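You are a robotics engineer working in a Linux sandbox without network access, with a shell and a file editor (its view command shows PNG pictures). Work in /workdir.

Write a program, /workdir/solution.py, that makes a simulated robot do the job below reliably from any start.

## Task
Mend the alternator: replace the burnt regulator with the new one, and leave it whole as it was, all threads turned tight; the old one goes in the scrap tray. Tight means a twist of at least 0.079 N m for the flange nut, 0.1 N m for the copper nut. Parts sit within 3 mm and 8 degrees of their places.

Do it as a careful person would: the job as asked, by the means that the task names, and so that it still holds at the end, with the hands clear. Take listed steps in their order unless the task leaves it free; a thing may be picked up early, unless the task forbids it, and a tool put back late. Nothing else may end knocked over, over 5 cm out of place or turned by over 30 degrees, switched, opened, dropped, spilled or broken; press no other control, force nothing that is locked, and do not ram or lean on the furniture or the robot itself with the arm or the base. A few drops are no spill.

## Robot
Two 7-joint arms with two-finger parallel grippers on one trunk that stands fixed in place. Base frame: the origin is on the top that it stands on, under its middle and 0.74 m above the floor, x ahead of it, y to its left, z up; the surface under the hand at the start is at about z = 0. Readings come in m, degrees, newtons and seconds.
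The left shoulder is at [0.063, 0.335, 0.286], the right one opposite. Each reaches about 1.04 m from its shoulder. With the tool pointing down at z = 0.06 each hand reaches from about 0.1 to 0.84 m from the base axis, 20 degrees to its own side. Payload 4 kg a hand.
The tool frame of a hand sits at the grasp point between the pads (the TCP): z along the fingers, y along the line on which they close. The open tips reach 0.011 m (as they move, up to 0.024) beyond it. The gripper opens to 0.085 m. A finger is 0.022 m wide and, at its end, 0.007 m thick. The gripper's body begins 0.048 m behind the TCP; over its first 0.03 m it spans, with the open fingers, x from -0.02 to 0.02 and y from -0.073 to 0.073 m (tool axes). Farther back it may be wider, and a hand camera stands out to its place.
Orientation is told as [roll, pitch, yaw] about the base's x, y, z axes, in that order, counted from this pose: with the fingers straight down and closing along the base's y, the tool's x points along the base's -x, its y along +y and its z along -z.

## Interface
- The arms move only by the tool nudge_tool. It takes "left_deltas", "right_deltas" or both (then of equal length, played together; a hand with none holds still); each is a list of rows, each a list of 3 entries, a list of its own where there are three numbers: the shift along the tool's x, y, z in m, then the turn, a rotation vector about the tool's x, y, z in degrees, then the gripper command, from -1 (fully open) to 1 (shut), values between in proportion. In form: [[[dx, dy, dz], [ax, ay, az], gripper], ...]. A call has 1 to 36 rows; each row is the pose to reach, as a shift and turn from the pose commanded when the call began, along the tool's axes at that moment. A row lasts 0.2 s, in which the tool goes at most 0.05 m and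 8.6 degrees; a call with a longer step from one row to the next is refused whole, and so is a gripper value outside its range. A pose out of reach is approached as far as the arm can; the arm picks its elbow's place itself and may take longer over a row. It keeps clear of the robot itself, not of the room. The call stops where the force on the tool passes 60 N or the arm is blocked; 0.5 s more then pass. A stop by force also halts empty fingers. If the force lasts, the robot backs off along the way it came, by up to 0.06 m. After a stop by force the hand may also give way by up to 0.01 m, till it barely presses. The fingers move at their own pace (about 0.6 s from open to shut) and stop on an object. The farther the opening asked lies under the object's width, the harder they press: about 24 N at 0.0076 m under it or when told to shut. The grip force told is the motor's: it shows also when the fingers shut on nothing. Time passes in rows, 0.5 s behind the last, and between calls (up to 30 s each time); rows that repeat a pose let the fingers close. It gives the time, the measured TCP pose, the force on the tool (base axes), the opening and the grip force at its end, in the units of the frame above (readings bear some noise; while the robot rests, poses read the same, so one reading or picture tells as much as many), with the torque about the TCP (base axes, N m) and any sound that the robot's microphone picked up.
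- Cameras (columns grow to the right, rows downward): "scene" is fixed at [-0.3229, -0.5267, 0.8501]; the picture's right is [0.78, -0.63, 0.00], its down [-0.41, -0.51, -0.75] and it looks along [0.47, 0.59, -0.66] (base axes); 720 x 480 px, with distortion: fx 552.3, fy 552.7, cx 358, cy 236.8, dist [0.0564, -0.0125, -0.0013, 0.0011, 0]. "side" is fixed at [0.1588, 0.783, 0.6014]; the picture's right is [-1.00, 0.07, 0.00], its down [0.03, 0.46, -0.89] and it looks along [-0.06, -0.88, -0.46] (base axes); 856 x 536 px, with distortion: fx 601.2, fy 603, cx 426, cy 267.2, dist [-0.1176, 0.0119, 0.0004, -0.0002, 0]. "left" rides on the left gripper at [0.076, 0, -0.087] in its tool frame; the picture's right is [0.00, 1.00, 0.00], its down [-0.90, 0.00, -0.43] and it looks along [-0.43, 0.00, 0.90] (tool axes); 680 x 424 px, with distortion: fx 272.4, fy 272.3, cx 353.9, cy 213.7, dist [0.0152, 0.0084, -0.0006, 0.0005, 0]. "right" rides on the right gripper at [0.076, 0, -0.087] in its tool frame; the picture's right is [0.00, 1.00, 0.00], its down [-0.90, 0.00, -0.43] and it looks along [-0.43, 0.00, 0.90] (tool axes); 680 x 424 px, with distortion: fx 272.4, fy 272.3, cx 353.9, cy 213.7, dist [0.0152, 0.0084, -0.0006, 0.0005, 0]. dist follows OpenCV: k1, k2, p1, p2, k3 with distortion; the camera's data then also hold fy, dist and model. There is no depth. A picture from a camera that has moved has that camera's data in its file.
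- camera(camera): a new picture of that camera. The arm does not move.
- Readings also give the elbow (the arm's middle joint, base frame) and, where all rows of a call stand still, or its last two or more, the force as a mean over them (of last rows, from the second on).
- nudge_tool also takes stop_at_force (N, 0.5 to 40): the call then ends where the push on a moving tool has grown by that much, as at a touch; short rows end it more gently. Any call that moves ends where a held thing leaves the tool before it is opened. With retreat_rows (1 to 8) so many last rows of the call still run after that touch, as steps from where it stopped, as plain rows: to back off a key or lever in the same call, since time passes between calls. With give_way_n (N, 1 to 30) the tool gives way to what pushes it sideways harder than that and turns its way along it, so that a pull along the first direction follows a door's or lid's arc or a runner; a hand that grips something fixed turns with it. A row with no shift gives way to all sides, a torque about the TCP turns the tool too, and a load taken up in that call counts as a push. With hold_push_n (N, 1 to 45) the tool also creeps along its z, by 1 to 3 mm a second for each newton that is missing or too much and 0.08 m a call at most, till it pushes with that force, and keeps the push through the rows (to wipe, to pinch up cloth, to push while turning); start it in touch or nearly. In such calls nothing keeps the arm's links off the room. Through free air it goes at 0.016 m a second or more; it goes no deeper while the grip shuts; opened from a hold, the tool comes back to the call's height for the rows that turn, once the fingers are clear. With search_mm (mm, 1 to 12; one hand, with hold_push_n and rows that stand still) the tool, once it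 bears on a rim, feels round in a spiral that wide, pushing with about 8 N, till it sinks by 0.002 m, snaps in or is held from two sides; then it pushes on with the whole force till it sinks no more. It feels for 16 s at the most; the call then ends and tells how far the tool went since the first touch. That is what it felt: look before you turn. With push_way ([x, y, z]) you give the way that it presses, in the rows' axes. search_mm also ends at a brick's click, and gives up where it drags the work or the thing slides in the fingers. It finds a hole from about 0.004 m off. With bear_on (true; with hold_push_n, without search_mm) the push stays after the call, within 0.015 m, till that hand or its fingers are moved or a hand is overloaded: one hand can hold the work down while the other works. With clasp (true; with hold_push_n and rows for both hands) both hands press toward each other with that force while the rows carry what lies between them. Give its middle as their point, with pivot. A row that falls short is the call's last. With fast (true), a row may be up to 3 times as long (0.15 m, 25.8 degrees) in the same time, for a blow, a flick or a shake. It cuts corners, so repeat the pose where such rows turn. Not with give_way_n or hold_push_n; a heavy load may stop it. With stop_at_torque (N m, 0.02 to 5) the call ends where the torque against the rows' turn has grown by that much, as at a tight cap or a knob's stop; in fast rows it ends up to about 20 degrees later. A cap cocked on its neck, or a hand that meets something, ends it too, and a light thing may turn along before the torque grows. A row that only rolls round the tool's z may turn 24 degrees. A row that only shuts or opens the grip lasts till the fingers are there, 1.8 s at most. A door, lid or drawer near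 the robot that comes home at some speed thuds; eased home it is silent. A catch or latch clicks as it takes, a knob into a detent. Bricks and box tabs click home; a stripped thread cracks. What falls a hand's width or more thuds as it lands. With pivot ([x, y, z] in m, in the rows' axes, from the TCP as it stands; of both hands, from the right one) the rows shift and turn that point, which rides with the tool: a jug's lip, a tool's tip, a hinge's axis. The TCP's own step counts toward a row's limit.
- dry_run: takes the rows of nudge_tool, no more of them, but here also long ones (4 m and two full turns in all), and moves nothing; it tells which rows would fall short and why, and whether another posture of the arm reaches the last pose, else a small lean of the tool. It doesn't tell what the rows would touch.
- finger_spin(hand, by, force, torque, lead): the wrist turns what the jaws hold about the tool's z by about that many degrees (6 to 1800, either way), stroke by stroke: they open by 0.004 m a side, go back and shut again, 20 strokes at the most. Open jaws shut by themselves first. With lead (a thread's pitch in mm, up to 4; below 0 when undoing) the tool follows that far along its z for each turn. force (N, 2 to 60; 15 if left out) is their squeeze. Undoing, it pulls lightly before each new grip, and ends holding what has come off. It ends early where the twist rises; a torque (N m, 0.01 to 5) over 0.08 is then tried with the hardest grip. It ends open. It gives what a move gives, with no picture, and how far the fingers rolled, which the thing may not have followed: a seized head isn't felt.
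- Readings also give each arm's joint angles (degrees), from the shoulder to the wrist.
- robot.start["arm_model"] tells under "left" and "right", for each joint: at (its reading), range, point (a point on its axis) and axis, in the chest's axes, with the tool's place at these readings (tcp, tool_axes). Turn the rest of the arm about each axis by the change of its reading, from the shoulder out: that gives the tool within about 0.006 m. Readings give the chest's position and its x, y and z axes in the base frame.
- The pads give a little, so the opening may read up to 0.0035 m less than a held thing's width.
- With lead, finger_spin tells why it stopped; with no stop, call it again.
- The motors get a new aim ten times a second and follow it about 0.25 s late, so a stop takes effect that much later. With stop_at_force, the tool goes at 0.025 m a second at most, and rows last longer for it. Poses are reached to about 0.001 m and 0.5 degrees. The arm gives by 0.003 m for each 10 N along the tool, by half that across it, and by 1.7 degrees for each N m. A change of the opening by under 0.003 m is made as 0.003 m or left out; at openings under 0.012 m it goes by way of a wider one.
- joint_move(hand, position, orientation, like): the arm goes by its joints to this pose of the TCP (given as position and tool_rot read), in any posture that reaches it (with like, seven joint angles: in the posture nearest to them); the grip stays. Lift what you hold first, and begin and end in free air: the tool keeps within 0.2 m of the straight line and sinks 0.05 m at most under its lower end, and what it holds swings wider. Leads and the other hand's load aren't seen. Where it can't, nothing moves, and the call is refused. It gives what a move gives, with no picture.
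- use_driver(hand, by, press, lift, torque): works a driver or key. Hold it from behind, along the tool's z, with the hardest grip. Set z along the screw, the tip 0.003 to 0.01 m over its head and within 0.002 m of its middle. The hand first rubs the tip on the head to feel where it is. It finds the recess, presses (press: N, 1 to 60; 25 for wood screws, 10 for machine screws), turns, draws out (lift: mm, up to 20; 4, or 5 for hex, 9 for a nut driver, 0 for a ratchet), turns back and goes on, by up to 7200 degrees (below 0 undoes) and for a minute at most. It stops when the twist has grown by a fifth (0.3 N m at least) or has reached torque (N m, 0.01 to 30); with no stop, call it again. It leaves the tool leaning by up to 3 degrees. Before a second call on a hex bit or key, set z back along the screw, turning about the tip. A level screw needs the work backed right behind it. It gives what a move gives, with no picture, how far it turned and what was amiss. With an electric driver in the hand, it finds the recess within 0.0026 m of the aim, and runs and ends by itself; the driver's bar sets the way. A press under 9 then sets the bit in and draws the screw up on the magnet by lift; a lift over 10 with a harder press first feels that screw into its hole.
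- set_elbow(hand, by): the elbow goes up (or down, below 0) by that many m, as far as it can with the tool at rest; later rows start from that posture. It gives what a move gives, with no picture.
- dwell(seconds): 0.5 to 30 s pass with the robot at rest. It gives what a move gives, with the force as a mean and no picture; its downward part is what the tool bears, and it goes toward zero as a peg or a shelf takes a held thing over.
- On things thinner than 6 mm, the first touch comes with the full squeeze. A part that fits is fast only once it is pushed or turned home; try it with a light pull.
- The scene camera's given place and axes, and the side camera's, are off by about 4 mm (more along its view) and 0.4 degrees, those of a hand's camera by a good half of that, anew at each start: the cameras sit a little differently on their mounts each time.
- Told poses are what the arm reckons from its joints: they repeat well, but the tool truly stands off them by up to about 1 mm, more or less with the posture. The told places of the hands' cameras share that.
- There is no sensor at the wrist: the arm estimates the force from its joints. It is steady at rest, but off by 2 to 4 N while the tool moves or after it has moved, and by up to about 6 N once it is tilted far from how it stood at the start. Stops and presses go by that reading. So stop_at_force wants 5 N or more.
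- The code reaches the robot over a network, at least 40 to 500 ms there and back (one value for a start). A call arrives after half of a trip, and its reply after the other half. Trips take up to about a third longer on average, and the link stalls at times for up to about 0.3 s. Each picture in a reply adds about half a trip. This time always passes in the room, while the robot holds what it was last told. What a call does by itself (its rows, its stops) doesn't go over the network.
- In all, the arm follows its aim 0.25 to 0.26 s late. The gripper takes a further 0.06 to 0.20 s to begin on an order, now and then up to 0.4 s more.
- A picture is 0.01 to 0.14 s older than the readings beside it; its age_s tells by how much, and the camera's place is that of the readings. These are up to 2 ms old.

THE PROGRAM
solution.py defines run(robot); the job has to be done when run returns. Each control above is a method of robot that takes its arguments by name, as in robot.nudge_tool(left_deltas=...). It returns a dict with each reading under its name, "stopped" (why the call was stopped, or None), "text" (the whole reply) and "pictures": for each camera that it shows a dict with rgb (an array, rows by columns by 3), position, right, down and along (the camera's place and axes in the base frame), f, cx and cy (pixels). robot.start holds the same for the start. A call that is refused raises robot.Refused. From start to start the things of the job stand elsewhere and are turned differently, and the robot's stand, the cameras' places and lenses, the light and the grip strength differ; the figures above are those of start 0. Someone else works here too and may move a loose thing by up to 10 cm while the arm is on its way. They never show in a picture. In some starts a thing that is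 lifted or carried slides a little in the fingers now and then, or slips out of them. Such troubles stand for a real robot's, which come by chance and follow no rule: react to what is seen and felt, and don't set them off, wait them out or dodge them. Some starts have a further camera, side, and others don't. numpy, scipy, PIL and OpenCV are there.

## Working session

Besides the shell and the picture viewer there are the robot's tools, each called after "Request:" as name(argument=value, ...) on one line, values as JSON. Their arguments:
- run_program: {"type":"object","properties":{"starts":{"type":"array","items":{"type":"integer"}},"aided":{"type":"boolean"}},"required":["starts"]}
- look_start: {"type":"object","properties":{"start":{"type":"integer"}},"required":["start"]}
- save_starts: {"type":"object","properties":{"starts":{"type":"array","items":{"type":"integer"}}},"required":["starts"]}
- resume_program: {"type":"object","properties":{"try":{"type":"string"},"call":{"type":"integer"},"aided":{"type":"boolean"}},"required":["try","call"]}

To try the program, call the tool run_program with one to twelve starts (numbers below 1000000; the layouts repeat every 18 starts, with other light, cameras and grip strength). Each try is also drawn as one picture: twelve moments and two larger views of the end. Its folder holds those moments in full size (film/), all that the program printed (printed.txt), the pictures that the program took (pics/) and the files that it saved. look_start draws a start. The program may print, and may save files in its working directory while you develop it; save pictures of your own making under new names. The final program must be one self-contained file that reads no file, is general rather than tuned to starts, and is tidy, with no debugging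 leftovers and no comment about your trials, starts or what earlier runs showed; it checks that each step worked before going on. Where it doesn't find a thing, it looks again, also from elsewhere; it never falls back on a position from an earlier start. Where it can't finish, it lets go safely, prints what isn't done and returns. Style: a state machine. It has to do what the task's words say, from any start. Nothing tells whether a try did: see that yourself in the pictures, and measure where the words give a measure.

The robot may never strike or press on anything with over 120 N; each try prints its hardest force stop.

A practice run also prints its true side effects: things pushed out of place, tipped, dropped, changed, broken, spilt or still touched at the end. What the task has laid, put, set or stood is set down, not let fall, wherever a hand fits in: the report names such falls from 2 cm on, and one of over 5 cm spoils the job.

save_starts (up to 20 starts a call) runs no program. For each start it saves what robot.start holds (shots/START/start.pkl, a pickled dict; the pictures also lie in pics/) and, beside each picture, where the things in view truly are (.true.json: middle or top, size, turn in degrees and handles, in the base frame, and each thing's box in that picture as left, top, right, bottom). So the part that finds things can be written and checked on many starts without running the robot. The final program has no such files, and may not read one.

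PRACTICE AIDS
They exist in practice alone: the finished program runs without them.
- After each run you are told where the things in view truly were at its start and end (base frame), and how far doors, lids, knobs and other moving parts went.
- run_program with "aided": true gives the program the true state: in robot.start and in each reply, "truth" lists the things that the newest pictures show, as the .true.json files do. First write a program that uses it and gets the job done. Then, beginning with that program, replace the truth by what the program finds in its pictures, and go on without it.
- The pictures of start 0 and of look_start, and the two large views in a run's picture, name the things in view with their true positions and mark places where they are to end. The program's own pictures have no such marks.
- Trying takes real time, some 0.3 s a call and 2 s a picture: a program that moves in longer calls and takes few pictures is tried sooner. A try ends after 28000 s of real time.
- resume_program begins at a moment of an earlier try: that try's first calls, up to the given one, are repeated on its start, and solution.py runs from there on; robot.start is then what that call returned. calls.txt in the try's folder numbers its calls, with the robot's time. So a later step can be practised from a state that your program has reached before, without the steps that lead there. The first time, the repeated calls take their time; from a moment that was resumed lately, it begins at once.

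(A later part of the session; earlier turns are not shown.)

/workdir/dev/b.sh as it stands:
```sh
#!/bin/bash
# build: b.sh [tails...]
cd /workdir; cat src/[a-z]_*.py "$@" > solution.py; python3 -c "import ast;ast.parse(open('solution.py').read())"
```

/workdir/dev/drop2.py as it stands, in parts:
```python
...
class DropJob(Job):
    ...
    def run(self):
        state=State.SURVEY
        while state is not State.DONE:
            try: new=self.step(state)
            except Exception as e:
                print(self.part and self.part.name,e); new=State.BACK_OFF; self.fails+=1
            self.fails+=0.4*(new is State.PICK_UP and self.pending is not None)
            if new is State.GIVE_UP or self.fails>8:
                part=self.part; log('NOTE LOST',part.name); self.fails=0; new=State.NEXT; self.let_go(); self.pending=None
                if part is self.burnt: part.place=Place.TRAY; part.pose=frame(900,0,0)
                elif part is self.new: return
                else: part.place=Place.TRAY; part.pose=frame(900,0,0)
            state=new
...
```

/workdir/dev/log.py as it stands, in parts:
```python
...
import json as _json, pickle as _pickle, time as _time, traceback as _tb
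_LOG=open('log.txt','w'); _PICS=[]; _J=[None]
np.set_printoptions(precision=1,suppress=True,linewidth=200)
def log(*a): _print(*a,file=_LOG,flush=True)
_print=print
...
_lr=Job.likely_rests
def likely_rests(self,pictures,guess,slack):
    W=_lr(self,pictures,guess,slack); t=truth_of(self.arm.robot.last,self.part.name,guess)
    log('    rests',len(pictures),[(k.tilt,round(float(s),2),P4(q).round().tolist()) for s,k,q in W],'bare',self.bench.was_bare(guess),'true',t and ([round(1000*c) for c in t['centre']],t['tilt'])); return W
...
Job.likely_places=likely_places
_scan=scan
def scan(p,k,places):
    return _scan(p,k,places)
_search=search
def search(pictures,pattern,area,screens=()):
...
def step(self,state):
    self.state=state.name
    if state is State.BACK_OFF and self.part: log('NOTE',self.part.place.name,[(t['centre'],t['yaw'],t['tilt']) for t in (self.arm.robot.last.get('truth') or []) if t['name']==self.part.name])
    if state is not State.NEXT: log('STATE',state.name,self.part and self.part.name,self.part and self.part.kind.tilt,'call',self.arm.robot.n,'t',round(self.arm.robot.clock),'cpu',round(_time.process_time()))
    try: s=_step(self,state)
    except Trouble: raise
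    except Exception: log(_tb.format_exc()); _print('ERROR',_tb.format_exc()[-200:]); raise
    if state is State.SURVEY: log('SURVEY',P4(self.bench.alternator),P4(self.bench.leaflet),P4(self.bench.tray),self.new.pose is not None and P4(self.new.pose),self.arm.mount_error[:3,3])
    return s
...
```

```bash
cd /workdir && cat src/b_things.py src/d_arm.py
```

```text
# ---------------------------------------------------------------------------- the things

STUDS = ((-26.4, 39.9), (-26.4, -39.9))
TERMINAL = (34.6, 30.0)
COVER_SEAT, COVER_TOP, HUB_TOP = 129.0, 161.0, 134.0
COVER_SLOTS = (10, -10, -30, -50, -70, -90, -150, -170, 170, 150, 95, 75)
COVER_LABEL = (21.2, 46.2)
TRAY_FLOOR, TRAY_RIM = 4.0, 30.0
LEAFLET_FRONT, LEAFLET_HEIGHT, LEAFLET_SLOPE = -96.5, 265.0, 0.6


def with_slots(shape, z):
    for yaw, side in itertools.product(COVER_SLOTS, (-1, 1)):
        shape.line(*apply(frame(yaw=yaw), [(25, 1.9 * side, z), (53, 3.2 * side, z)]))
    return shape


def cover_shape(z=0.0):
    shape = Shape(2.5).cylinder(0, 0, 64.3, z, z + 32).cylinder(0, 0, 13.6, z + 32, z + 48)
    return with_slots(shape, z + 32)


def hollow_cover_shape():
    shape = Shape(2.5).cylinder(0, 0, 13.6, 32, 48).ring(0, 0, 64.3, 0).ring(0, 0, 64.3, 32).ring(0, 0, 62, 0)
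    outer, inner = (circle(0, 0, radius, 21, 0, 359) for radius in (64.3, 62))
    shape.barrels.append((0, 0, 64.3, 0, 32))
    shape.solids.append(column(outer, 30, 32))
    shape.solids.extend(column([*outer[k:k + 2], *inner[k:k + 2]], 0, 32) for k in range(20))
    return with_slots(shape, 30)


def nut_shape(flange, flats, bore, x=0.0, y=0.0, z=0.0, shape=None):
    shape = (shape or Shape(1.0)).ring(x, y, flange / 2, z + 0.6)
    shape.solids.append(column(circle(x, y, flats / 2, 12), z, z + 8.8))
    return shape.ring(x, y, flats / 2 - 0.1, z + 8.8).ring(x, y, bore / 2 + 0.15, z + 8.8)


def lying_nut_shape(flange, flats, bore, on_flat):
    shape = Shape(1.0).cylinder(0, 0, flange / 2, 0, 1.2)
    if on_flat:
        shape.prism(circle(0, 0, 0.565 * flats, 6, 30, 390), 1.2, 8.6)
    else:
        shape.cylinder(0, 0, 0.53 * flats, 1.2, 8.6)
    return shape.ring(0, 0, bore / 2 + 0.15, 0).ring(0, 0, bore / 2 + 0.15, 8.6)


def bush_shape():
    return Shape(1.0).cylinder(0, 0, 10.4, 0, 11.7).ring(0, 0, 4.4, 0).ring(0, 0, 4.4, 11.7)


def whole_shape():
    """The alternator's top with all parts on it."""
    shape = cover_shape(COVER_SEAT).cylinder(*TERMINAL, 10.4, COVER_TOP, COVER_TOP + 11.7)
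    for stud in STUDS:
        nut_shape(14, 10, 6, *stud, COVER_TOP, shape)
    return nut_shape(17, 13, 8, *TERMINAL, COVER_TOP + 12, shape)


def regulator_shape():
    shape = (Shape().block((-17.6, 8.4), (-21.6, 21.6), (0, 16.3))
             .block((-29, -16), (-10.5, 10.5), (2, 13))
             .block((8.6, 16.5), (-7, 7), (2, 18))
             .block((-4.8, 4.8), (-34, 34), (0, 8.8)))
    for _, y in STUDS:
        shape.cylinder(0, y, 6.4, 0, 24).ring(0, y, 3.5, 0).ring(0, y, 3.5, 24)
    for y in np.arange(-3, 4) * 6.0:
        shape.line(*level(rectangle((-16, 6.5), (y - 0.8, y + 0.8)), 21.6))
    return shape


def guard_shape():
    outer, inner = (circle(0, 0, radius, 11, -115, 115) for radius in (12.4, 8.1))
    lid = np.vstack([outer, [(-17.5, 6.2), (-17.5, -6.2)]])
    shape = Shape().line(*level([*lid, lid[0]], 23)).line(*level([*lid[-3:], lid[0]], 20))
    shape.line(*level([*outer, *inner[::-1], outer[0]], 0))
    for corner in (*outer[[0, -1]], *inner[[0, -1]]):
        shape.line((*corner, 0), (*corner, 20))
    shape.barrels.append((0, 0, 12.4, 0, 23))
    shape.solids.append(column(lid, 20, 23))
    shape.solids.extend(column([*outer[k:k + 2], *inner[k:k + 2]], 0, 23) for k in range(10))
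    return shape


def on_leaflet(spots):
    y, z = np.array(spots, float).T
    return np.c_[LEAFLET_FRONT + LEAFLET_SLOPE * z, y, z]


ALTERNATOR_SOLIDS = (box((-76, 76), (-101, 101), (0, 12)), box((-18, 18), (-94, 94), (0, 50)),
                     column(circle(0, 0, 67, 16), 0, 178),
                     column(circle(*TERMINAL, 11, 8), 0, 188))
STUD_SOLIDS = (*(column(circle(*stud, 4, 8), 0, 173) for stud in STUDS),
               column(circle(*TERMINAL, 5, 8), 0, 188), column(circle(*TERMINAL, 9, 8), 0, COVER_TOP),
               column(circle(0, 0, 8, 8), 0, 156))
BOLT_SOLIDS = tuple(column(circle(*spot, 8, 8), 0, 21) for spot in lattice((-60, 60), (-85, 85)))
TRAY_WALLS = tuple([box((56 * side, 61 * side), (-81, 81), (0, TRAY_RIM)) for side in (-1, 1)]
                   + [box((-61, 61), (76 * side, 81 * side), (0, TRAY_RIM)) for side in (-1, 1)])
TRAY_SOLID = box((-61, 61), (-81, 81), (0, TRAY_RIM))
LEAFLET_SOLID = Solid([(x, y, z) for y in (-211, 211) for x, z in (
    (LEAFLET_FRONT, 0), (LEAFLET_FRONT + LEAFLET_SLOPE * LEAFLET_HEIGHT, LEAFLET_HEIGHT),
    (97, LEAFLET_HEIGHT), (97, 0))])
WALL_SOLID = box((0, 60), (-900, 900), (0, 1000))
POST_SOLIDS = (column(circle(0, 0, 50, 12), 0, 75), box((-112, 74), (-28, 28), (65, 105)),
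               column(circle(-73, 0, 37, 8), 70, 125),
               Solid(np.vstack([level(circle(4, 0, 25, 8), 100),
                                level(circle(-186, 0, 25, 8), 800)])))


def finger_reach(opening):
    """How far the fingertips stand beyond the TCP."""
    return 24 - 57 + math.sqrt(57 ** 2 - (opening / 2 - 5) ** 2)


def finger_solids(opening):
    tip, solids = -finger_reach(opening), [box((-20, 20), (-22, 22), (48, 90))]
    for side in (-1, 1):
        inner = opening / 2 * side
        solids += [box((-11, 11), (inner, inner + 7.5 * side), (tip, tip + 38)),
                   box((-11, 11), (inner + 5 * side, inner + 15 * side), (tip + 17, tip + 45)),
                   Solid(np.vstack([
                       lattice((-19, 19), (inner + 4 * side, inner + 30 * side), (tip + 38,)),
                       lattice((-19, 19), (10 * side, 73 * side), (74, 88))]))]
    return solids


WRIST_SOLIDS = (column(circle(0, 0, 43, 10), 88, 330), box((57, 103), (-22, 22), (77, 120)),
                box((30, 93), (-48, 48), (136, 168)), box((-58, -35), (-21, 21), (84, 126)))


# ---------------------------------------------------------------------------- colours

def ramp(values, low, high):
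    return np.clip((values - low) / (high - low), 0, 1)


def dark(r, g, b):
    return 1 - ramp(np.maximum(np.maximum(r, g), b), 0.4, 0.55)


def red(r, g, b):
    return ramp((r - np.maximum(g, b)) / (r + 0.1), 0.12, 0.3) * ramp((b - g) / (r + 0.1), -0.2, -0.1)


def yellow(r, g, b):
    return ramp((g - b) / (r + 0.1), 0.2, 0.35)


def copper(r, g, b):
    return ramp((r - g) / (r + 0.1), 0.06, 0.16) * ramp((g - b) / (r + 0.1), 0.04, 0.1) * (1 - yellow(r, g, b))


def grey(r, g, b):
    return (1 - ramp(np.ptp([r, g, b], axis=0) / (g + 0.1), 0.15, 0.35)) * ramp(g, 0.2, 0.35)


def blue(r, g, b):
    return ramp((b - np.maximum(r, g)) / (b + 0.1), 0.08, 0.2)


def teal(r, g, b):
    return ramp((np.minimum(g, b) - r) / (g + 0.1), 0.2, 0.35)


@dataclass
class Pattern:
    """Spots of a thing that have a colour, and spots about it that have not."""
    colour: object
    inside: np.ndarray
    outside: np.ndarray
    blur: float
    step: float
    yaws: tuple = (0,)


COVER_PATTERN = Pattern(
    dark, level(np.vstack([circle(0, 0, 18, 6), circle(0, 0, 40, 10), circle(0, 0, 58, 20)]), COVER_TOP),
    level(circle(0, 0, 74, 24), COVER_TOP), 3, 4)
LEAFLET_PATTERN = Pattern(
    red, on_leaflet([(163, 180), (140, 170), (112, 175), (18, 173), (-12, 169), (18, 97), (-12, 93),
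                     (152, 96), (124, 91), (24, 32), (2, 23), (-22, 28), (-94, 64), (-94, 22),
                     (-172, 64), (-172, 22)]),
    on_leaflet([(190, 185), (70, 178), (-55, 175), (70, 100), (-55, 100), (190, 100), (70, 28),
                (-62, 35), (-133, 42), (-200, 42), (140, 148), (2, 146), (-133, 90), (140, 65)]),
    3, 10, tuple(range(-60, 61, 4)))
WALL_PATTERN = Pattern(
    teal, level(lattice((4, 12, 30), range(-380, -200, 20)), 0),
    level(lattice((-4, -12, -30), range(-380, -200, 20)), 0), 1, 10)
TRAY_PATTERN = Pattern(
    yellow, level(lattice((-48, -24, 0, 24, 48), (-68, -34, 0, 34, 68)), 20),
    level(np.vstack([lattice((-70, 70), range(-70, 71, 28)), lattice(range(-50, 51, 25), (-90, 90))]), 20),
    3, 10, tuple(range(-90, 90, 6)))
REGULATOR_PATTERN = Pattern(
    blue, np.vstack([level(lattice((-15, -4, 7), (-19, -9, 0, 9, 19)), 14),
                     level(lattice((-26, -21), (-7, 0, 7)), 12), [(12, 0, 16)],
                     level(lattice((-2, 2), (-31, -26, 26, 31)), 8)]),
    level([(-35, 0), (22, 0), *lattice((-25, 15), (-17, 17)), *lattice((-14, 12), (-30, 30)),
           (0, -50), (0, 50)], 8),
    1, 6, tuple(range(-180, 180, 10)))


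# ---------------------------------------------------------------------------- the arms

SHUT, WIDE = 0.0, 85.0
TOOL_AXES = np.array([1, -1, -1])
UPPER_ARM, FOREARM, WRIST_HEIGHT = 421, 314, 310
NEAREST, FARTHEST, WRIST_LIMIT, BEND_LIMIT = 250, 715, 150, 115


class Arm:
    """One arm: its readings and its moves."""

    def __init__(self, robot, side):
        self.robot, self.side = robot, side
        self.sign = 1 if side == "left" else -1
        self.shoulder = np.array([60.0, 330.0 * self.sign, 286.0])
        self.read(robot.start)
        self.mount = inverse(self.pose) @ camera_pose(robot.start["pictures"][side])
        self.mount_error = np.eye(4)
        self.aim, self.jaws = self.pose, WIDE

    def read(self, reply):
        turn = Rotation.from_euler("xyz", reply[f"{self.side}_tool_rot"], degrees=True)
        self.pose = motion(1000 * np.array(reply[f"{self.side}_position"], float),
                           turn.as_rotvec(degrees=True)) @ frame(yaw=180)
        self.opening = 1000 * reply[f"{self.side}_width"]
        self.stopped = reply.get("stopped")
        self.joints = np.array(reply[f"{self.side}_joint angles"], float)
        last_joint = -self.sign * self.joints[6]
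        self.wrist = last_joint + wrap(self.wrist_at(self.pose) - last_joint)

    def look(self):
        return Picture(self.robot.camera(camera=self.side)["pictures"][self.side], self)

    def bearing(self, pose):
        x, y = pose[:2, 3] - self.shoulder[:2]
        return math.degrees(math.atan2(y, x))

    def wrist_at(self, pose):
        return wrap(yaw_of(pose) - self.bearing(pose))

    def with_wrist(self, pose, wrist):
        return frame(*pose[:3, 3], self.bearing(pose) + wrist)

    @property
    def aside(self):
        """A pose that is out of the other arm's way."""
        return self.with_wrist(frame(300, 520 * self.sign, 420), -35 * self.sign)

    def links(self, pose):
        """Where elbow and wrist are for this pose, with the elbow at its highest."""
        wrist = apply(pose, (0, 0, WRIST_HEIGHT))
        span = math.dist(wrist, self.shoulder)
        out = (wrist - self.shoulder) / span
        up, along = (0, 0, 1) - out[2] * out, (span ** 2 + UPPER_ARM ** 2 - FOREARM ** 2) / (2 * span)
        height = math.sqrt(max(0.0, UPPER_ARM ** 2 - along ** 2))
        return self.shoulder + along * out + height * up / np.linalg.norm(up), wrist

    def reaches(self, pose):
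        elbow, wrist = self.links(pose)
        return (NEAREST <= math.dist(wrist, self.shoulder) <= FARTHEST + 1
                and abs(self.wrist_at(pose)) <= WRIST_LIMIT + 1
                and (elbow - wrist) @ pose[:3, 2] >= FOREARM * math.cos(math.radians(BEND_LIMIT)))

    def under_ceiling(self, pose):
        """The pose, lowered as far as the arm's length asks."""
        wrist = apply(pose, (0, 0, WRIST_HEIGHT)) - self.shoulder
        return raised(pose, min(0.0, math.sqrt(max(0.0, FARTHEST ** 2 - wrist[:2] @ wrist[:2])) - wrist[2]))

    def line(self, start, end, step=45.0, turn_step=8.0):
        """Poses on a straight line, turning the way that the wrist allows."""
        turn = self.wrist_at(end) - self.wrist_at(start) + self.bearing(end) - self.bearing(start)
        shift, lean = end[:3, 3] - start[:3, 3], lean_of(end) - lean_of(start)
        count = math.ceil(max(0.1, np.linalg.norm(shift) / step, math.hypot(turn, *lean) / turn_step))
        return [motion(start[:3, 3] + share * shift, lean_of(start) + share * lean)
                @ frame(yaw=yaw_of(start) + share * turn) for share in np.arange(1, count + 1) / count]

    def lines(self, corners, step=45.0, turn_step=8.0):
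        return [pose for start, end in zip(corners, corners[1:])
                for pose in self.line(start, end, step, turn_step)]

    def righting(self, pose):
        """Poses on the way from a leaning pose up to an upright one."""
        upright = self.under_ceiling(frame(*pose[:2, 3], 220, yaw_of(pose)))
        return self.lines([pose, raised(pose, 50), upright], step=20)

    def rows(self, poses, jaws):
        rows, last = [], np.zeros(3)
        for pose, width in zip(poses, jaws):
            step = inverse(self.aim) @ pose
            turn = turn_of(step)
            if np.linalg.norm(turn - last) > 180:
                turn *= 1 - 360 / np.linalg.norm(turn)
            last = turn
            rows.append([(step[:3, 3] * TOOL_AXES / 1000).tolist(), (turn * TOOL_AXES).tolist(),
                         float(np.clip(1 - 2 * width / WIDE, -1, 1))])
        return {f"{self.side}_deltas": rows}

    def can_follow(self, poses):
        some = poses[::-1][::math.ceil(len(poses) / 30)][::-1]
        return "every row is in reach" in self.robot.dry_run(**self.rows(some, [self.jaws] * len(some)))

    def play(self, poses, jaws=None, touching=False, **options):
        """Runs through the poses with the jaws so wide at each; tells whether the last was reached."""
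        jaws = jaws or [self.jaws] * len(poses)
        for first in range(0, len(poses), 36):
            some, widths = poses[first:first + 36], jaws[first:first + 36]
            self.read(self.robot.nudge_tool(**self.rows(some, widths), **options))
            self.jaws, miss = widths[-1], inverse(some[-1]) @ self.pose
            if self.stopped or np.linalg.norm(miss[:3, 3]) > 8:
                self.aim = self.pose
                return False
            self.aim = some[-1] if touching else some[-1] @ motion(0.4 * miss[:3, 3], 0.4 * turn_of(miss))
        return True

    def go(self, pose, step=45.0, **options):
        return self.play(self.line(self.aim, pose, step) + [pose], **options)

    def rise(self, by, step=45.0):
        """Goes straight up by so much, or as far as the arm's length allows."""
        goal = self.under_ceiling(raised(self.aim, by))
        if goal[2, 3] > self.aim[2, 3]:
            self.go(goal, step)

    def feel(self, pose, step=3.0, force=8.0):
        """Goes slowly to a pose, or to the first touch on the way."""
        return self.go(pose, step, touching=True, stop_at_force=force)

    def set_jaws(self, width):
        self.play([self.aim], [width], touching=True)

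    @staticmethod
    def rolled(start, turn, rise=0.0):
        count = max(1, math.ceil(abs(turn) / 23.5))
        return [start @ frame(z=rise * share, yaw=turn * share)
                for share in np.arange(1, count + 1) / count]

    def roll(self, turn, rise=0.0):
        return self.play(self.rolled(self.aim, turn, rise), touching=True)

    def unwind_wrist(self):
        if abs(self.wrist) > WRIST_LIMIT + 1:
            self.roll(math.copysign(WRIST_LIMIT - 5, self.wrist) - self.wrist)

    @property
    def twisted(self):
        """Whether the joints along the arm have wound up toward their ends."""
        return np.abs(self.joints[[0, 2, 4]]).max() > 145

    def untwist(self, pose):
        """Goes to the pose with those joints near their middles, by way of a lower elbow if need be."""
        half = self.sign * self.bearing(pose) / 2
        turn = Rotation.from_matrix((pose @ frame(yaw=180))[:3, :3]).as_euler("xyz", degrees=True)
        for elbow in (-40, -40, 80):
            try:
                self.read(self.robot.joint_move(
                    hand=self.side, position=(pose[:3, 3] / 1000).tolist(), orientation=turn.tolist(),
                    like=[-half, 5, half, 80, 0, 95, -self.sign * self.wrist_at(pose)]))
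                break
            except self.robot.Refused:
                self.shift_elbow(elbow)
        self.aim = self.pose

    def shift_elbow(self, by):
        self.read(self.robot.set_elbow(hand=self.side, by=by / 1000))

    def lean(self, poses):
        """Runs through poses that lean the hand far over, and lifts the elbow again and again."""
        for first in range(0, len(poses), 4):
            self.shift_elbow(200)
            if not self.play(poses[first:first + 4]):
                return False
        return True

    def regrip(self, turn, opening, at=None):
        """Opens, goes to a pose close by if one is given, rolls and shuts again."""
        poses = [self.aim] if at is None else [self.aim, at]
        poses += self.rolled(poses[-1], turn)
        return self.play(poses + poses[-1:], [opening] * len(poses) + [SHUT], touching=True)

    def spin(self, turn, lead, torque):
        """Lets the wrist turn a nut; tells whether the twist has stopped it."""
        self.read(self.robot.finger_spin(hand=self.side, by=turn, lead=lead, torque=torque))
        self.aim, self.jaws = self.pose, self.opening
        return bool(self.stopped)
```

```bash
cd /workdir && cat src/a_geometry.py src/c_vision.py
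```

```text
"""Mend the alternator: take it apart, swap the regulator and build it up again.

Lengths are millimetres and angles degrees; poses are 4 x 4 matrices in the base frame.
A hand's frame has its origin at the TCP, z up along the fingers and x toward its camera.
A part's frame has its origin in the part's underside.
"""
import collections
import copy
import enum
import itertools
import math
from dataclasses import dataclass, field, replace
from functools import cache, cached_property

import cv2
import numpy as np
from scipy.ndimage import binary_dilation, gaussian_filter
from scipy.optimize import least_squares
from scipy.spatial import ConvexHull
from scipy.spatial.transform import Rotation


class Trouble(Exception):
    """A step has not worked."""


class NoWay(Trouble):
    """The arm cannot get to a pose."""


# ---------------------------------------------------------------------------- geometry

def wrap(angle):
    return (angle + 180) % 360 - 180


def motion(shift=(0, 0, 0), turn=(0, 0, 0)):
    pose = np.eye(4)
    pose[:3, :3] = Rotation.from_rotvec(turn, degrees=True).as_matrix()
    pose[:3, 3] = shift
    return pose


def frame(x=0, y=0, z=0, yaw=0):
    return motion((x, y, z), (0, 0, yaw))


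def inverse(pose):
    return np.linalg.inv(pose)


def apply(pose, points):
    return np.asarray(points) @ pose[:3, :3].T + pose[:3, 3]


def turn_of(pose):
    return Rotation.from_matrix(pose[:3, :3]).as_rotvec(degrees=True)


def yaw_of(pose):
    return math.degrees(math.atan2(pose[1, 0] - pose[0, 1], pose[0, 0] + pose[1, 1]))


def lean_of(pose):
    return turn_of(pose @ frame(yaw=-yaw_of(pose)))


def angle_of(pose):
    return float(np.linalg.norm(turn_of(pose)))


def raised(pose, by):
    return frame(z=by) @ pose


def at_height(pose, z):
    return raised(pose, z - pose[2, 3])


def apart(one, other):
    """The level distance between two poses."""
    return math.dist(one[:2, 3], other[:2, 3])


def circle(x, y, radius, count, start=0, end=360):
    angles = np.radians(np.linspace(start, end, count, endpoint=end - start < 360))
    return np.c_[x + radius * np.cos(angles), y + radius * np.sin(angles)]


def level(outline, z):
    return np.c_[outline, np.full(len(outline), float(z))]


def lattice(*axes):
    return np.stack(np.meshgrid(*axes, indexing="ij"), -1).reshape(-1, len(axes))


def rectangle(xs, ys):
    return lattice(xs, ys)[[0, 1, 3, 2, 0]]


def between(start, end, spacing):
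    count = max(1, int(np.linalg.norm(np.subtract(end, start)) / spacing))
    return np.linspace(start, end, 2 * count + 1)[1::2]


class Solid:
    """A convex body, spanned by its corners."""

    def __init__(self, corners):
        self.corners = np.asarray(corners, float)
        self.hull = ConvexHull(self.corners)
        planes = np.unique(self.hull.equations.round(4) + 0.0, axis=0).astype(np.float32)
        self.normals, self.offsets = planes[:, :3], planes[:, 3]

    def moved(self, pose):
        return Solid(apply(pose, self.corners))

    def gap(self, points):
        """How far the points at least lie outside."""
        return (points @ self.normals.T + self.offsets).max(-1)

    def blocks(self, eye, points, swell=0.0):
        """Whether the body, swollen by so much, stands between the eye and each point."""
        height = (self.normals @ eye + self.offsets - swell).astype(np.float32)
        climb = (points - eye).astype(np.float32) @ self.normals.T
        crossing = -height / np.where(climb == 0, 1e-9, climb)
        enter = np.where(climb < 0, crossing, 0).max(-1)
        leave = np.where(climb >= 0, crossing, 1).min(-1)
        return np.maximum(enter, 0) < np.minimum(leave, 1)

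    def skin(self, spacing):
        pairs = {tuple(sorted(pair)) for face in self.hull.simplices
                 for pair in itertools.combinations(face, 2)}
        lines = [between(self.corners[a], self.corners[b], spacing) for a, b in pairs]
        return np.vstack([self.corners, *lines])


def box(xs, ys, zs):
    return Solid(lattice(xs, ys, zs))


def column(outline, bottom, top):
    return Solid(np.vstack([level(outline, bottom), level(outline, top)]))


class Shape:
    """How a thing looks: the solids that hide things, and the edges that show."""

    def __init__(self, spacing=1.5):
        self.spacing, self.pose = spacing, np.eye(4)
        self.solids, self.barrels, self.points, self.tangents = [], [], [], []

    def line(self, *corners):
        for start, end in zip(corners, corners[1:]):
            points, way = between(start, end, self.spacing), np.subtract(end, start)
            self.points.extend(points)
            self.tangents.extend([way / np.linalg.norm(way)] * len(points))
        return self

    def ring(self, x, y, radius, z):
        count = max(16, int(2 * math.pi * radius / self.spacing))
        self.points.extend(level(circle(x, y, radius, count), z))
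        self.tangents.extend(level(circle(0, 0, 1, count, 90, 450), 0))
        return self

    def cylinder(self, x, y, radius, bottom, top):
        self.solids.append(column(circle(x, y, radius, 20), bottom, top))
        self.barrels.append((x, y, radius, bottom, top))
        return self.ring(x, y, radius, bottom).ring(x, y, radius, top)

    def prism(self, outline, bottom, top):
        self.solids.append(column(outline, bottom, top))
        for corner in outline:
            self.line((*corner, bottom), (*corner, top))
        closed = [*outline, outline[0]]
        return self.line(*level(closed, bottom)).line(*level(closed, top))

    def block(self, xs, ys, zs):
        return self.prism(rectangle(xs, ys)[:4], *zs)

    def moved(self, pose):
        shape = copy.copy(self)
        shape.pose = pose @ self.pose
        return shape

    @property
    def outline(self):
        return apply(self.pose, self.points)

    @property
    def middle(self):
        return np.array([0, 0, self.outline[:, 2].max() / 2])

    @property
    def radius(self):
        return np.linalg.norm(self.outline[:, :2], axis=1).max()

    def edges(self, eye):
        """Points on the edges that are seen from the eye, and the edges' ways there."""
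        eye, up = apply(inverse(self.pose), eye), self.pose[2, :3]
        sides = Shape(self.spacing)
        for x, y, radius, bottom, top in self.barrels:
            toward = math.degrees(math.atan2(eye[1] - y, eye[0] - x))
            aside = math.degrees(math.acos(min(1, radius / math.dist(eye[:2], (x, y)))))
            for spot in circle(x, y, radius, 2, toward - aside, toward + aside):
                sides.line((*spot, bottom), (*spot, top))
        points = np.array(self.points + sides.points)
        shown = np.ones(len(points), bool)
        for solid in self.solids:
            shown &= ~solid.blocks(eye, points + 0.3 * up, swell=-0.1)
        tangents = np.array(self.tangents + sides.tangents)
        return apply(self.pose, points[shown]), tangents[shown] @ self.pose[:3, :3].T


# ---------------------------------------------------------------------------- vision

def camera_pose(data):
    turn = Rotation.from_matrix(np.transpose([data["right"], data["down"], data["along"]]))
    return motion(1000 * np.array(data["position"], float), turn.as_rotvec(degrees=True))


class Picture:
    """A picture from a hand's camera, with its colours taken relative to the table's white."""

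    def __init__(self, data, arm):
        self.arm, self.opening, self.told = arm, arm.opening, camera_pose(data)
        self.hand = self.told @ inverse(arm.mount)
        self.focus = np.array([data["f"], data.get("fy", data["f"])])
        self.centre = np.array([data["cx"], data["cy"]])
        self.distortion = np.array(data.get("dist", np.zeros(5)), float)
        rgb = np.asarray(data["rgb"], np.float32)[..., :3]
        some = rgb[::4, ::4].reshape(-1, 3)
        grey = some[some.min(1) >= 0.7 * some.max(1)]
        white = np.median(grey[grey.sum(1) >= np.percentile(grey.sum(1), 65)], axis=0)
        self.tone = cv2.GaussianBlur(rgb / white, (0, 0), 0.6)
        self.size = np.array(rgb.shape[1::-1])

    @property
    def camera(self):
        return self.told @ self.arm.mount_error

    @property
    def eye(self):
        return self.camera[:3, 3]

    def project(self, points, camera=None):
        x, y, z = np.moveaxis(apply(inverse(self.camera if camera is None else camera), points), -1, 0)
        x, y = x / np.maximum(z, 1e-3), y / np.maximum(z, 1e-3)
        k1, k2, p1, p2, k3 = self.distortion
        r2 = np.minimum(x * x + y * y, 3)
        scale = 1 + r2 * (k1 + r2 * (k2 + r2 * k3)) + 2 * np.clip(p1 * y + p2 * x, -0.1, 0.1)
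        return np.stack([x * scale + p2 * r2, y * scale + p1 * r2], -1) * self.focus + self.centre

    def pixel_at(self, pose):
        """How wide a pixel is at this pose."""
        return math.dist(self.eye, pose[:3, 3]) / self.focus[0]

    def sight_lines(self, pixels):
        flat = ((pixels - self.centre) / self.focus).reshape(-1, 1, 2)
        flat = cv2.undistortPoints(flat, np.eye(3), self.distortion).reshape(-1, 2)
        return level(flat, 1) @ self.camera[:3, :3].T

    def clear(self, screens=(), margin=2):
        """The pixels that show neither the fingers nor any of these solids."""
        covered = np.zeros(self.size[::-1], np.uint8)
        if screens:
            columns, rows = (np.arange(1, size, 3) for size in self.size)
            ends = self.eye + 3000 * self.sight_lines(lattice(rows, columns)[:, ::-1])
            hit = np.any([solid.blocks(self.eye, ends, swell=2) for solid in screens], axis=0)
            covered = cv2.resize(hit.reshape(len(rows), -1).astype(np.uint8), tuple(self.size),
                                 interpolation=cv2.INTER_NEAREST)
        for solid in finger_solids(self.opening):
            corners = self.project(apply(self.hand, solid.corners)).round().astype(np.int32)
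            cv2.fillConvexPoly(covered, cv2.convexHull(corners), 1)
        covered[[0, -1]] = covered[:, [0, -1]] = 1
        return cv2.dilate(covered, np.ones((2 * margin + 1,) * 2, np.uint8)) == 0

    def at(self, image, pixels):
        columns, rows = np.moveaxis(np.clip(pixels + 0.5, 0, self.size - 1).astype(int), -1, 0)
        return image[rows, columns]

    def colour(self, test, blur):
        return cv2.GaussianBlur(test(*np.moveaxis(self.tone, -1, 0)), (0, 0), blur)

    def tinted(self, test, shape, middles):
        """Whether the colour shows where the shape's middle would be, for each of these points."""
        pixel = np.median(np.linalg.norm(middles - self.eye, axis=1)) / self.focus[0]
        return self.at(self.colour(test, 0.35 * shape.radius / pixel), self.project(middles)) > 0.3

    @cached_property
    def grain(self):
        """The way across the edge at each pixel, as a complex number with twice that angle."""
        down, right = np.gradient(self.tone, axis=(0, 1))
        twice = ((right + 1j * down) ** 2).sum(2)
        distinct = ramp(np.sqrt(abs(twice) / (self.tone.mean(2) + 0.02)), 0.015, 0.06)
        return gaussian_filter(distinct * twice / (abs(twice) + 1e-9), 0.8)

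    def nearest_edges(self, pixels, normals, reach):
        """How far along each normal the nearest strong edge lies, and how distinct it is."""
        steps = np.arange(-reach - 1, reach + 1.01, 0.25)
        across = pixels[:, None] + steps[:, None] * normals[:, None]
        along = normals[:, None, ::-1] * (1, -1)
        profile = sum(cv2.remap(self.tone, (across + side * along).astype(np.float32), None,
                                cv2.INTER_CUBIC) for side in (-1, 0, 1)) / 3
        slope = np.linalg.norm(profile[:, 4:] - profile[:, :-4], axis=2)
        slope /= np.sqrt(profile.mean((1, 2)) + 0.02)[:, None]
        before, here, after, steps = slope[:, :-2], slope[:, 1:-1], slope[:, 2:], steps[3:-3]
        peaks = (here >= before) & (here > after)
        best = np.arange(len(pixels)), (peaks * here * np.exp(-(steps / reach) ** 2)).argmax(1)
        bend = np.minimum(before[best] - 2 * here[best] + after[best], -1e-6)
        shift = np.clip(0.5 * (before[best] - after[best]) / bend, -1, 1)
        return steps[best[1]] + 0.25 * shift, peaks[best] * ramp(here[best], 0.02, 0.1)


def find_pattern(pictures, pattern, xs, ys, screens, yaws=None):
    """The pose among those given at which the pattern agrees best, and how well (0 to 1)."""
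    spots, places = np.vstack([pattern.inside, pattern.outside]), level(lattice(xs, ys), 0)
    layers = []
    for picture in pictures:
        clear = picture.clear(screens, margin=4)
        layers.append((picture, np.dstack([picture.colour(pattern.colour, pattern.blur) * clear, clear])))
    best = (-1, None)
    for yaw in pattern.yaws if yaws is None else yaws:
        points = places[:, None] + apply(frame(yaw=yaw), spots)
        sums = sum(picture.at(layer, picture.project(points)) for picture, layer in layers)
        share = sums[..., 0] / np.maximum(sums[..., 1], 1)
        score = share[:, :len(pattern.inside)].mean(1) - share[:, len(pattern.inside):].mean(1)
        if score.max() > best[0]:
            best = (score.max(), frame(*places[score.argmax()], yaw))
    return best[1], best[0]


def about(pose, reach):
    x, y = pose[:2, 3]
    return x - reach, x + reach, y - reach, y + reach


def search(pictures, pattern, area, screens=()):
    """Looks for a pattern over an area (x from, x to, y from, y to), first coarsely, then finely."""
    step = pattern.step
    pose, _ = find_pattern(pictures, pattern, np.arange(*area[:2], step), np.arange(*area[2:], step), screens)
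    near = np.linspace(-1.5, 1.5, 13)
    yaws = yaw_of(pose) + near * (pattern.yaws[1] - pattern.yaws[0]) if len(pattern.yaws) > 1 else None
    return find_pattern(pictures, pattern, pose[0, 3] + step * near, pose[1, 3] + step * near, screens, yaws)


def shown_edges(picture, shape, pose, clear):
    """The shape's edge points that the picture shows, their pixels and the normals there."""
    points, tangents = shape.edges(apply(inverse(pose), picture.eye))
    pixels = picture.project(apply(pose, points))
    way = picture.project(apply(pose, points + tangents)) - pixels
    length = np.linalg.norm(way, axis=1)
    shown = picture.at(clear, pixels) & (length > 0.2)
    return points[shown], pixels[shown], way[shown, ::-1] * (1, -1) / length[shown, None]


def match_edges(picture, shape, poses, shifts, blur=0.0):
    """Which of the poses, under which of the shifts, lays the shape best on the picture's edges."""
    clear = picture.clear()
    grain, best = gaussian_filter(picture.grain * clear, blur), (-1.0, poses[0])
    for pose in poses:
        points, _, normals = shown_edges(picture, shape, pose, np.ones_like(clear))
        every = max(1, len(points) // 100)
        pixels = picture.project(apply(pose, points[::every]) + shifts[:, None])
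        agreement = (picture.at(grain, pixels) @ (normals[::every] @ (1, -1j)) ** 2).real
        scores = agreement / np.maximum(picture.at(clear, pixels).sum(1), 0.5 * pixels.shape[1] + 1)
        if scores.max() > best[0]:
            best = (scores.max(), motion(shifts[scores.argmax()]) @ pose)
    return best


def fit_edges(pictures, shape, guess, slack, axes=None, start=None, reaches=(4, 3, 2, 1.5), calibrate=False):
    """Moves a shape until its edges lie on those of the pictures.

    slack tells how uncertain the guess is along and about the axes (by default its own). With
    calibrate, the camera's place on the hand is mended too. Gives the pose and the share of
    the edges that are found.
    """
    axes, pose = (guess if given is None else given for given in (axes, start))
    arm, within = pictures[0].arm, inverse(axes) @ guess
    slack = np.r_[slack, (3, 3, 3, 0.4, 0.4, 0.4) if calibrate else np.zeros(6)]
    free, values, share = slack > 0, np.zeros(12), 0.0
    first_error, clears = arm.mount_error, [picture.clear() for picture in pictures]

    def unpack(scaled):
        values[free] = scaled * slack[free]
        return axes @ motion(values[:3], values[3:6]) @ within, first_error @ motion(values[6:9], values[9:])

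    def misses(scaled, marks):
        trial, error = unpack(scaled)
        return np.concatenate([
            ((picture.project(apply(trial, points), picture.told @ error) - pixels) * normals).sum(1)
            for picture, points, pixels, normals in marks])

    def costs(change, scaled, marks, weights, scale):
        miss = misses(scaled + change, marks) / scale
        tamed = scale * np.sign(miss) * np.sqrt(np.log1p(miss * miss))
        return np.r_[weights * tamed, 0.1 * math.sqrt(len(miss) / len(marks)) * (scaled + change)]

    step = inverse(axes) @ pose @ inverse(within)
    scaled = np.r_[step[:3, 3], turn_of(step), np.zeros(6)][free] / slack[free]
    for reach in reaches:
        marks, weights = [], []
        for picture, clear in zip(pictures, clears):
            points, pixels, normals = shown_edges(picture, shape, pose, clear)
            if len(points) >= 12:
                offsets, distinct = picture.nearest_edges(pixels, normals, reach)
                marks.append((picture, points, pixels + offsets[:, None] * normals, normals))
                weights.extend(distinct)
        if not marks:
            return pose, 0.0
        weights = np.array(weights)
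        scaled += least_squares(costs, np.zeros(len(scaled)), max_nfev=8,
                                args=(scaled, marks, weights, max(0.35, reach / 4))).x
        share = np.mean((weights > 0.25) & (np.abs(misses(scaled, marks)) < 0.9))
        pose, arm.mount_error = unpack(scaled)
    return pose, float(share)


def steps_within(reach, step):
    return step * np.arange(-round(reach / step), round(reach / step) + 1)


def turned_ways(picture, kind, pose, reach):
    """The pose, turned by up to so much, in steps that the picture tells apart."""
    step = math.degrees(2.5 * picture.pixel_at(pose) / kind.shape.radius)
    return [pose @ frame(yaw=yaw) for yaw in steps_within(0 if kind.round else min(reach, 180), step)]


def rate(picture, kind, guess, slack, axes=None):
    """How well (0 to 2) a part shows within about three times the slack of the guess, and at which pose."""
    axes = guess if axes is None else axes
    shifts = lattice(*(steps_within(3 * along, 1.6 * picture.pixel_at(guess)) for along in slack[:3]))
    poses = turned_ways(picture, kind, guess, 3 * slack[5])
    score, start = match_edges(picture, kind.shape, poses, shifts @ axes[:3, :3].T)
    slack = np.r_[slack[:5], 0 if kind.round else slack[5]]
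    pose, share = fit_edges([picture], kind.shape, guess, slack, axes, start)
    return score + share, pose


def sight(picture, kind, guess, slack, axes=None, least=0.85):
    """The pose of a part that is near the guess, or None."""
    score, pose = rate(picture, kind, guess, slack, axes)
    return pose if score > least else None


def rate_in_all(pictures, kind, guess, slack):
    """Of the poses that the single pictures suggest, the one on which they agree best, with its score."""
    poses = [rate(picture, kind, guess, slack)[1] for picture in pictures]
    scores = [np.mean([rate(picture, kind, pose, (0.5, 0.5, 0, 0, 0, 2))[0] for picture in pictures])
              for pose in poses]
    return max(scores), poses[np.argmax(scores)]


def resting(shape, turn, guess):
    """The pose, so turned, at which the shape's middle is over the guess and its lowest point on its level."""
    points = apply(turn, shape.outline)
    return frame(*(guess[:3, 3] - (*points.mean(0)[:2], points[:, 2].min()))) @ turn


def rate_leaning(pictures, kind, guess):
    """Score and pose of a big part that lies about the guess and may lean on something."""
    shape, shifts = kind.shape, lattice(*[steps_within(15, 3)] * 2, (0, 12, 24))
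    leans = [lean for lean in level(lattice(*[steps_within(45, 15)] * 2), 0) if np.linalg.norm(lean) < 50]
    ways = [[resting(shape, motion(turn=lean) @ frame(yaw=yaw), guess)
             for yaw in np.arange(0, 360, math.degrees(7 / shape.radius))] for lean in leans]
    fits = []
    for picture in pictures:
        matches = [match_edges(picture, shape, poses, shifts, blur=2.5) for poses in ways]
        for _, pose in sorted(matches, key=lambda match: -match[0])[:4]:
            fits.append(fit_edges(pictures, shape, pose, (9, 9, 9, 12, 12, 12), reaches=(7, 5, 4, 3, 2, 1.5)))
    _, pose = rate_in_all(pictures, kind, max(fits, key=lambda fit: fit[1])[0], (1, 1, 1, 2, 2, 60))
    pose, _ = fit_edges(pictures, shape, pose, (9, 9, 9, 12, 12, 12), reaches=(5, 4, 3, 2, 1.5))
    return rate_in_all(pictures, kind, pose, (0.3, 0.3, 0.3, 0.3, 0.3, 0.3))


def scan(picture, kind, colour, places):
    """How well, and at which poses, something like a part shows among these places."""
    busy, middles = picture.clear() & (cv2.blur(abs(picture.grain), (15, 15)) > 0.08), places + kind.shape.middle
    shown = picture.at(busy | kind.big, picture.project(middles)) & picture.tinted(colour, kind.shape, middles)
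    places, found = places[shown], []
    tiles = np.unique(places // (48, 48, 80), axis=0, return_inverse=True)[1].ravel()
    for tile in np.unique(tiles):
        some = places[tiles == tile]
        poses = turned_ways(picture, kind, frame(*some[0]), 180)
        found.append(match_edges(picture, kind.shape, poses, some - some[0]))
    return [(score, pose) for score, pose in found if score > 0.25]


def bare_table(pictures, cells, screens):
    """Which cells of the table are seen with nothing on them."""
    seen, marked = np.zeros(len(cells), bool), np.zeros(len(cells), bool)
    for picture in pictures:
        tone = cv2.GaussianBlur(picture.tone, (0, 0), 1.0)
        bright = tone.mean(2)
        slope = np.hypot(*np.gradient(bright)) / (bright + 0.1)
        plain = (slope < 0.035) & (bright > 0.3) & (np.ptp(tone, axis=2) < 0.4 * bright)
        pixels = picture.project(cells)
        shown = picture.at(picture.clear(screens, margin=6), pixels)
        seen |= shown
        marked |= shown & ~picture.at(cv2.erode(plain.astype(np.uint8), np.ones((3, 3))) > 0, pixels)
    return seen & ~marked


def cover_yaw(pictures, pose, marks):
    """The cover's pose, turned to where these bright marks on it show best."""
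    turns = [pose @ frame(yaw=yaw) for yaw in range(360)]
    points = np.array([apply(turn, marks) for turn in turns])
    score = sum(picture.at((1 - picture.colour(dark, 3)) * picture.clear(), picture.project(points))
                for picture in pictures)
    return turns[int(np.argmax(score.sum(1)))]


def calibrate(close, far, guess):
    """Finds the alternator and the camera's true place on the hand from views all round it."""
    arm = close[0].arm
    arm.mount_error = np.eye(4)
    middles = [search([picture], COVER_PATTERN, about(guess, 24))[0][:2, 3] for picture in close]
    terms = np.vstack([np.c_[np.eye(2), -picture.hand[:2, :2]] for picture in close])
    x, y, *shift = np.linalg.lstsq(terms, np.ravel(middles), rcond=None)[0]
    arm.mount_error = motion((inverse(close[0].told) @ close[0].hand)[:3, :2] @ shift)
    pose = cover_yaw(close, frame(x, y), [*level(STUDS, COVER_TOP + 6), (*COVER_LABEL, COVER_TOP)])
    return fit_edges(close + far, whole_shape(), pose, (3, 3, 0, 0, 0, 5),
                     reaches=(7, 5, 4, 3, 2, 1.5, 1.5), calibrate=True)
```

```bash
cd /workdir && python3 - <<'E'
import sys
sys.path.insert(0,'dev'); from ed import sub
sub('dev/log.py',
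 ("_scan=scan\ndef scan(p,k,places):\n    return _scan(p,k,places)\n",""),
 ("def likely_rests(self,pictures,guess,slack):\n    W=_lr(self,pictures,guess,slack);","def likely_rests(self,pictures,guess,leaning=False):\n    W=_lr(self,pictures,guess,leaning);"),
 ("    except Exception: log(_tb.format_exc()); _print('ERROR',_tb.format_exc()[-200:]); raise",
  "    except Exception as e:\n        log(_tb.format_exc())\n        if not _ERR: _ERR.append(1); _print('ERROR',repr(e)[:120])\n        raise"),
 ("_PICS=[]; _J=[None]","_PICS=[]; _J=[None]; _ERR=[]"))
E
dev/b.sh dev/log.py dev/drop2.py; grep -n "_ERR" dev/log.py; python3 -m pyflakes solution.py 2>/dev/null | head
```

```text
5:_LOG=open('log.txt','w'); _PICS=[]; _J=[None]; _ERR=[]
74:        if not _ERR: _ERR.append(1); _print('ERROR',repr(e)[:120])
```

Request:
run_program(starts=[123,126], aided=true)

```text
start 123: the program ran to its end; ended at 2702 s after 906 calls; force stops 0; side effects: al burnt was dropped, not set down; al regulator was dropped, not set down; al cover was dropped, not set down; picture: runs/036_start123/film.png
truly, at the start (base frame, m): new regulator middle [0.084, -0.097, 0.012], turned -74.0 degrees; alternator cover middle [0.2, 0.12, 0.153], turned -90.0 degrees; insulating bush middle [0.235, 0.15, 0.167], turned -90.0 degrees; flange nut middle [0.174, 0.16, 0.165], turned -90.0 degrees; flange nut middle [0.174, 0.08, 0.165], turned -90.0 degrees; copper nut middle [0.235, 0.15, 0.177], turned -90.0 degrees; burnt regulator middle [0.167, 0.12, 0.146], turned -90.0 degrees; scrap top [0.234, -0.102, 0.004], turned -125.0 degrees; alternator leaflet middle [0.453, 0.245, 0.133], turned -88.0 degrees; bearing cap middle [0.435, -0.21, 0.01], turned -92.0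 degrees; scrap tray middle [0.234, -0.102, 0.015], turned -125.0 degrees
truly, at the end (base frame, m): new regulator middle [0.414, -0.186, 0.023], turned -160.0 degrees; slip ring guard middle [0.39, -0.095, 0.012], turned -170.0 degrees; alternator cover middle [0.031, -0.189, 0.024], turned -90.0 degrees; insulating bush middle [0.312, 0.26, 0.006], turned -89.0 degrees; flange nut middle [0.354, -0.017, 0.004], turned -15.0 degrees; flange nut middle [0.32, 0.012, 0.004], turned 76.0 degrees; copper nut middle [0.133, -0.031, 0.005], turned 0.0 degrees; burnt regulator middle [0.111, -0.108, 0.012], turned -87.0 degrees; scrap top [0.207, -0.144, 0.004], turned -126.0 degrees; bearing cap middle [0.435, -0.215, 0.01], turned -86.0 degrees; scrap tray middle [0.207, -0.144, 0.015], turned -126.0 degrees; clear lid middle [0.24, -0.445, 0.032], turned -90.0 degrees; fuse board leaflet middle [0.474, -0.7, 0.133], turned -90.0 degrees; grey relay middle [0.105, -0.45, 0.026], turned -90.0 degrees; black relay middle [0.105, -0.51, 0.026], turned -90.0 degrees; alternator leaflet middle [0.462, 0.249, 0.133], turned -85.0 degrees
end SEARCH new regulator 2702

start 126: the program ran to its end; ended at 2261 s after 750 calls; force stops 0; side effects: al cover was dropped, not set down; al regulator was dropped, not set down; picture: runs/036_start126/film.png
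truly, at the start (base frame, m): new regulator middle [0.009, -0.135, 0.012], turned 38.0 degrees; alternator cover middle [0.15, 0.07, 0.153], turned -90.0 degrees; insulating bush middle [0.185, 0.1, 0.167], turned -90.0 degrees; flange nut middle [0.124, 0.11, 0.165], turned -90.0 degrees; flange nut middle [0.124, 0.03, 0.165], turned -90.0 degrees; copper nut middle [0.185, 0.1, 0.177], turned -90.0 degrees; burnt regulator middle [0.117, 0.07, 0.146], turned -90.0 degrees; scrap top [0.154, -0.165, 0.004], turned -100.0 degrees; alternator leaflet middle [0.423, 0.047, 0.133], turned -106.0 degrees; bearing cap middle [0.385, -0.26, 0.01], turned -92.0 degrees
truly, at the end (base frame, m): new regulator middle [0.047, -0.186, 0.028], turned 176.0 degrees; slip ring guard middle [0.084, 0.254, 0.015], turned -156.0 degrees; alternator cover middle [0.267, 0.04, 0.026], turned 145.0 degrees; insulating bush middle [0.264, -0.242, 0.006], turned -69.0 degrees; flange nut middle [0.29, -0.185, 0.004], turned 28.0 degrees; copper nut middle [0.285, 0.128, 0.005], turned 90.0 degrees; burnt regulator middle [0.116, 0.07, 0.151], turned -45.0 degrees; scrap top [0.147, -0.165, 0.004], turned -98.0 degrees; scrap tray middle [0.147, -0.165, 0.015], turned -98.0 degrees; bearing cap middle [0.389, -0.264, 0.01], turned -85.0 degrees; grey relay middle [0.055, -0.5, 0.026], turned -90.0 degrees; clear lid middle [0.19, -0.495, 0.032], turned -90.0 degrees; green relay middle [-0.005, -0.5, 0.026], turned -90.0 degrees; alternator leaflet middle [0.432, 0.045, 0.133], turned -105.0 degrees; fuse board leaflet middle [0.424, -0.75, 0.133], turned -90.0 degrees; relay block middle [0.025, -0.53, 0.009], turned -90.0 degrees
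end SEARCH new regulator 2260
```

```bash
cd /workdir && python3 dev/ds.py 036; grep -c Traceback runs/036_*/log.txt
```

```text
== start123

 alternator cov @160 OK 
 alternator cov @175 {0.0:1.48 (318,31,7) T6 d4} < OK 
 alternator cov @214 {180:1.63 (552,-180,0) T180 d3} < HAND < !slipped out of the fingers {0.0:1.61 (548,-46,0) T0 d2} < OK 
 slip ring guar @311 {61:1.67 (323,-10,0) T61 d3} < < TURN {0.0:1.44 (485,-125,0) T0 d5} < OK 
 burnt regulato @466 !is not to be found LOST-burnt@666 {180:0.51 (120,-142,0) T168 d34} < !is not where it was {0.0:1.44 (67,-99,0) T0 d4} < !the fingers have met something {0.0:1.2 (67,-101,0) T0 d5} < !the fingers have met something {0.0:1.01 (66,-101,0) T0 d5} < !way of setting it down < 
 new regulator @784 {0.0:1.36 (237,-10,4) T8 d7} < < OK 
 new regulator @835 !is not to be found LOST-new@904
== start126
!slipped out of the fingers 
 alternator cov @164 {0.0:1.55 (279,215,0) T0 d1} < OK 
 alternator cov @197 {180:1.41 (302,-225,0) T177 d1} < HAND !for it on the table !for it on the table !for it on the table !for it on the table !for it on the table !for it on the table !for it on the table LOST-alternator@235 
 slip ring guar @248 {0.0:1.09 (299,191,0) T?} < !where it was set down {0.0:0.79 (265,-248,0) T?} < !fingers have not taken it {0.0:0.97 (264,-241,0) T?} < !it is not seen clearly {61:0.76 (270,-242,0) T?} < !fingers have not taken it {0.0:0.84 (264,-240,0) T?} < !is not where it was LOST-slip@469 {61:0.78 (264,-249,0) T?} 
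 burnt regulato @480 !is not to be found LOST-burnt@612 < !is not where it was {0.0:1.44 (-51,-128,0) T0 d5} < 
 new regulator @647 !is not to be found LOST-new@748
runs/036_start123/log.txt:0
runs/036_start126/log.txt:0
```

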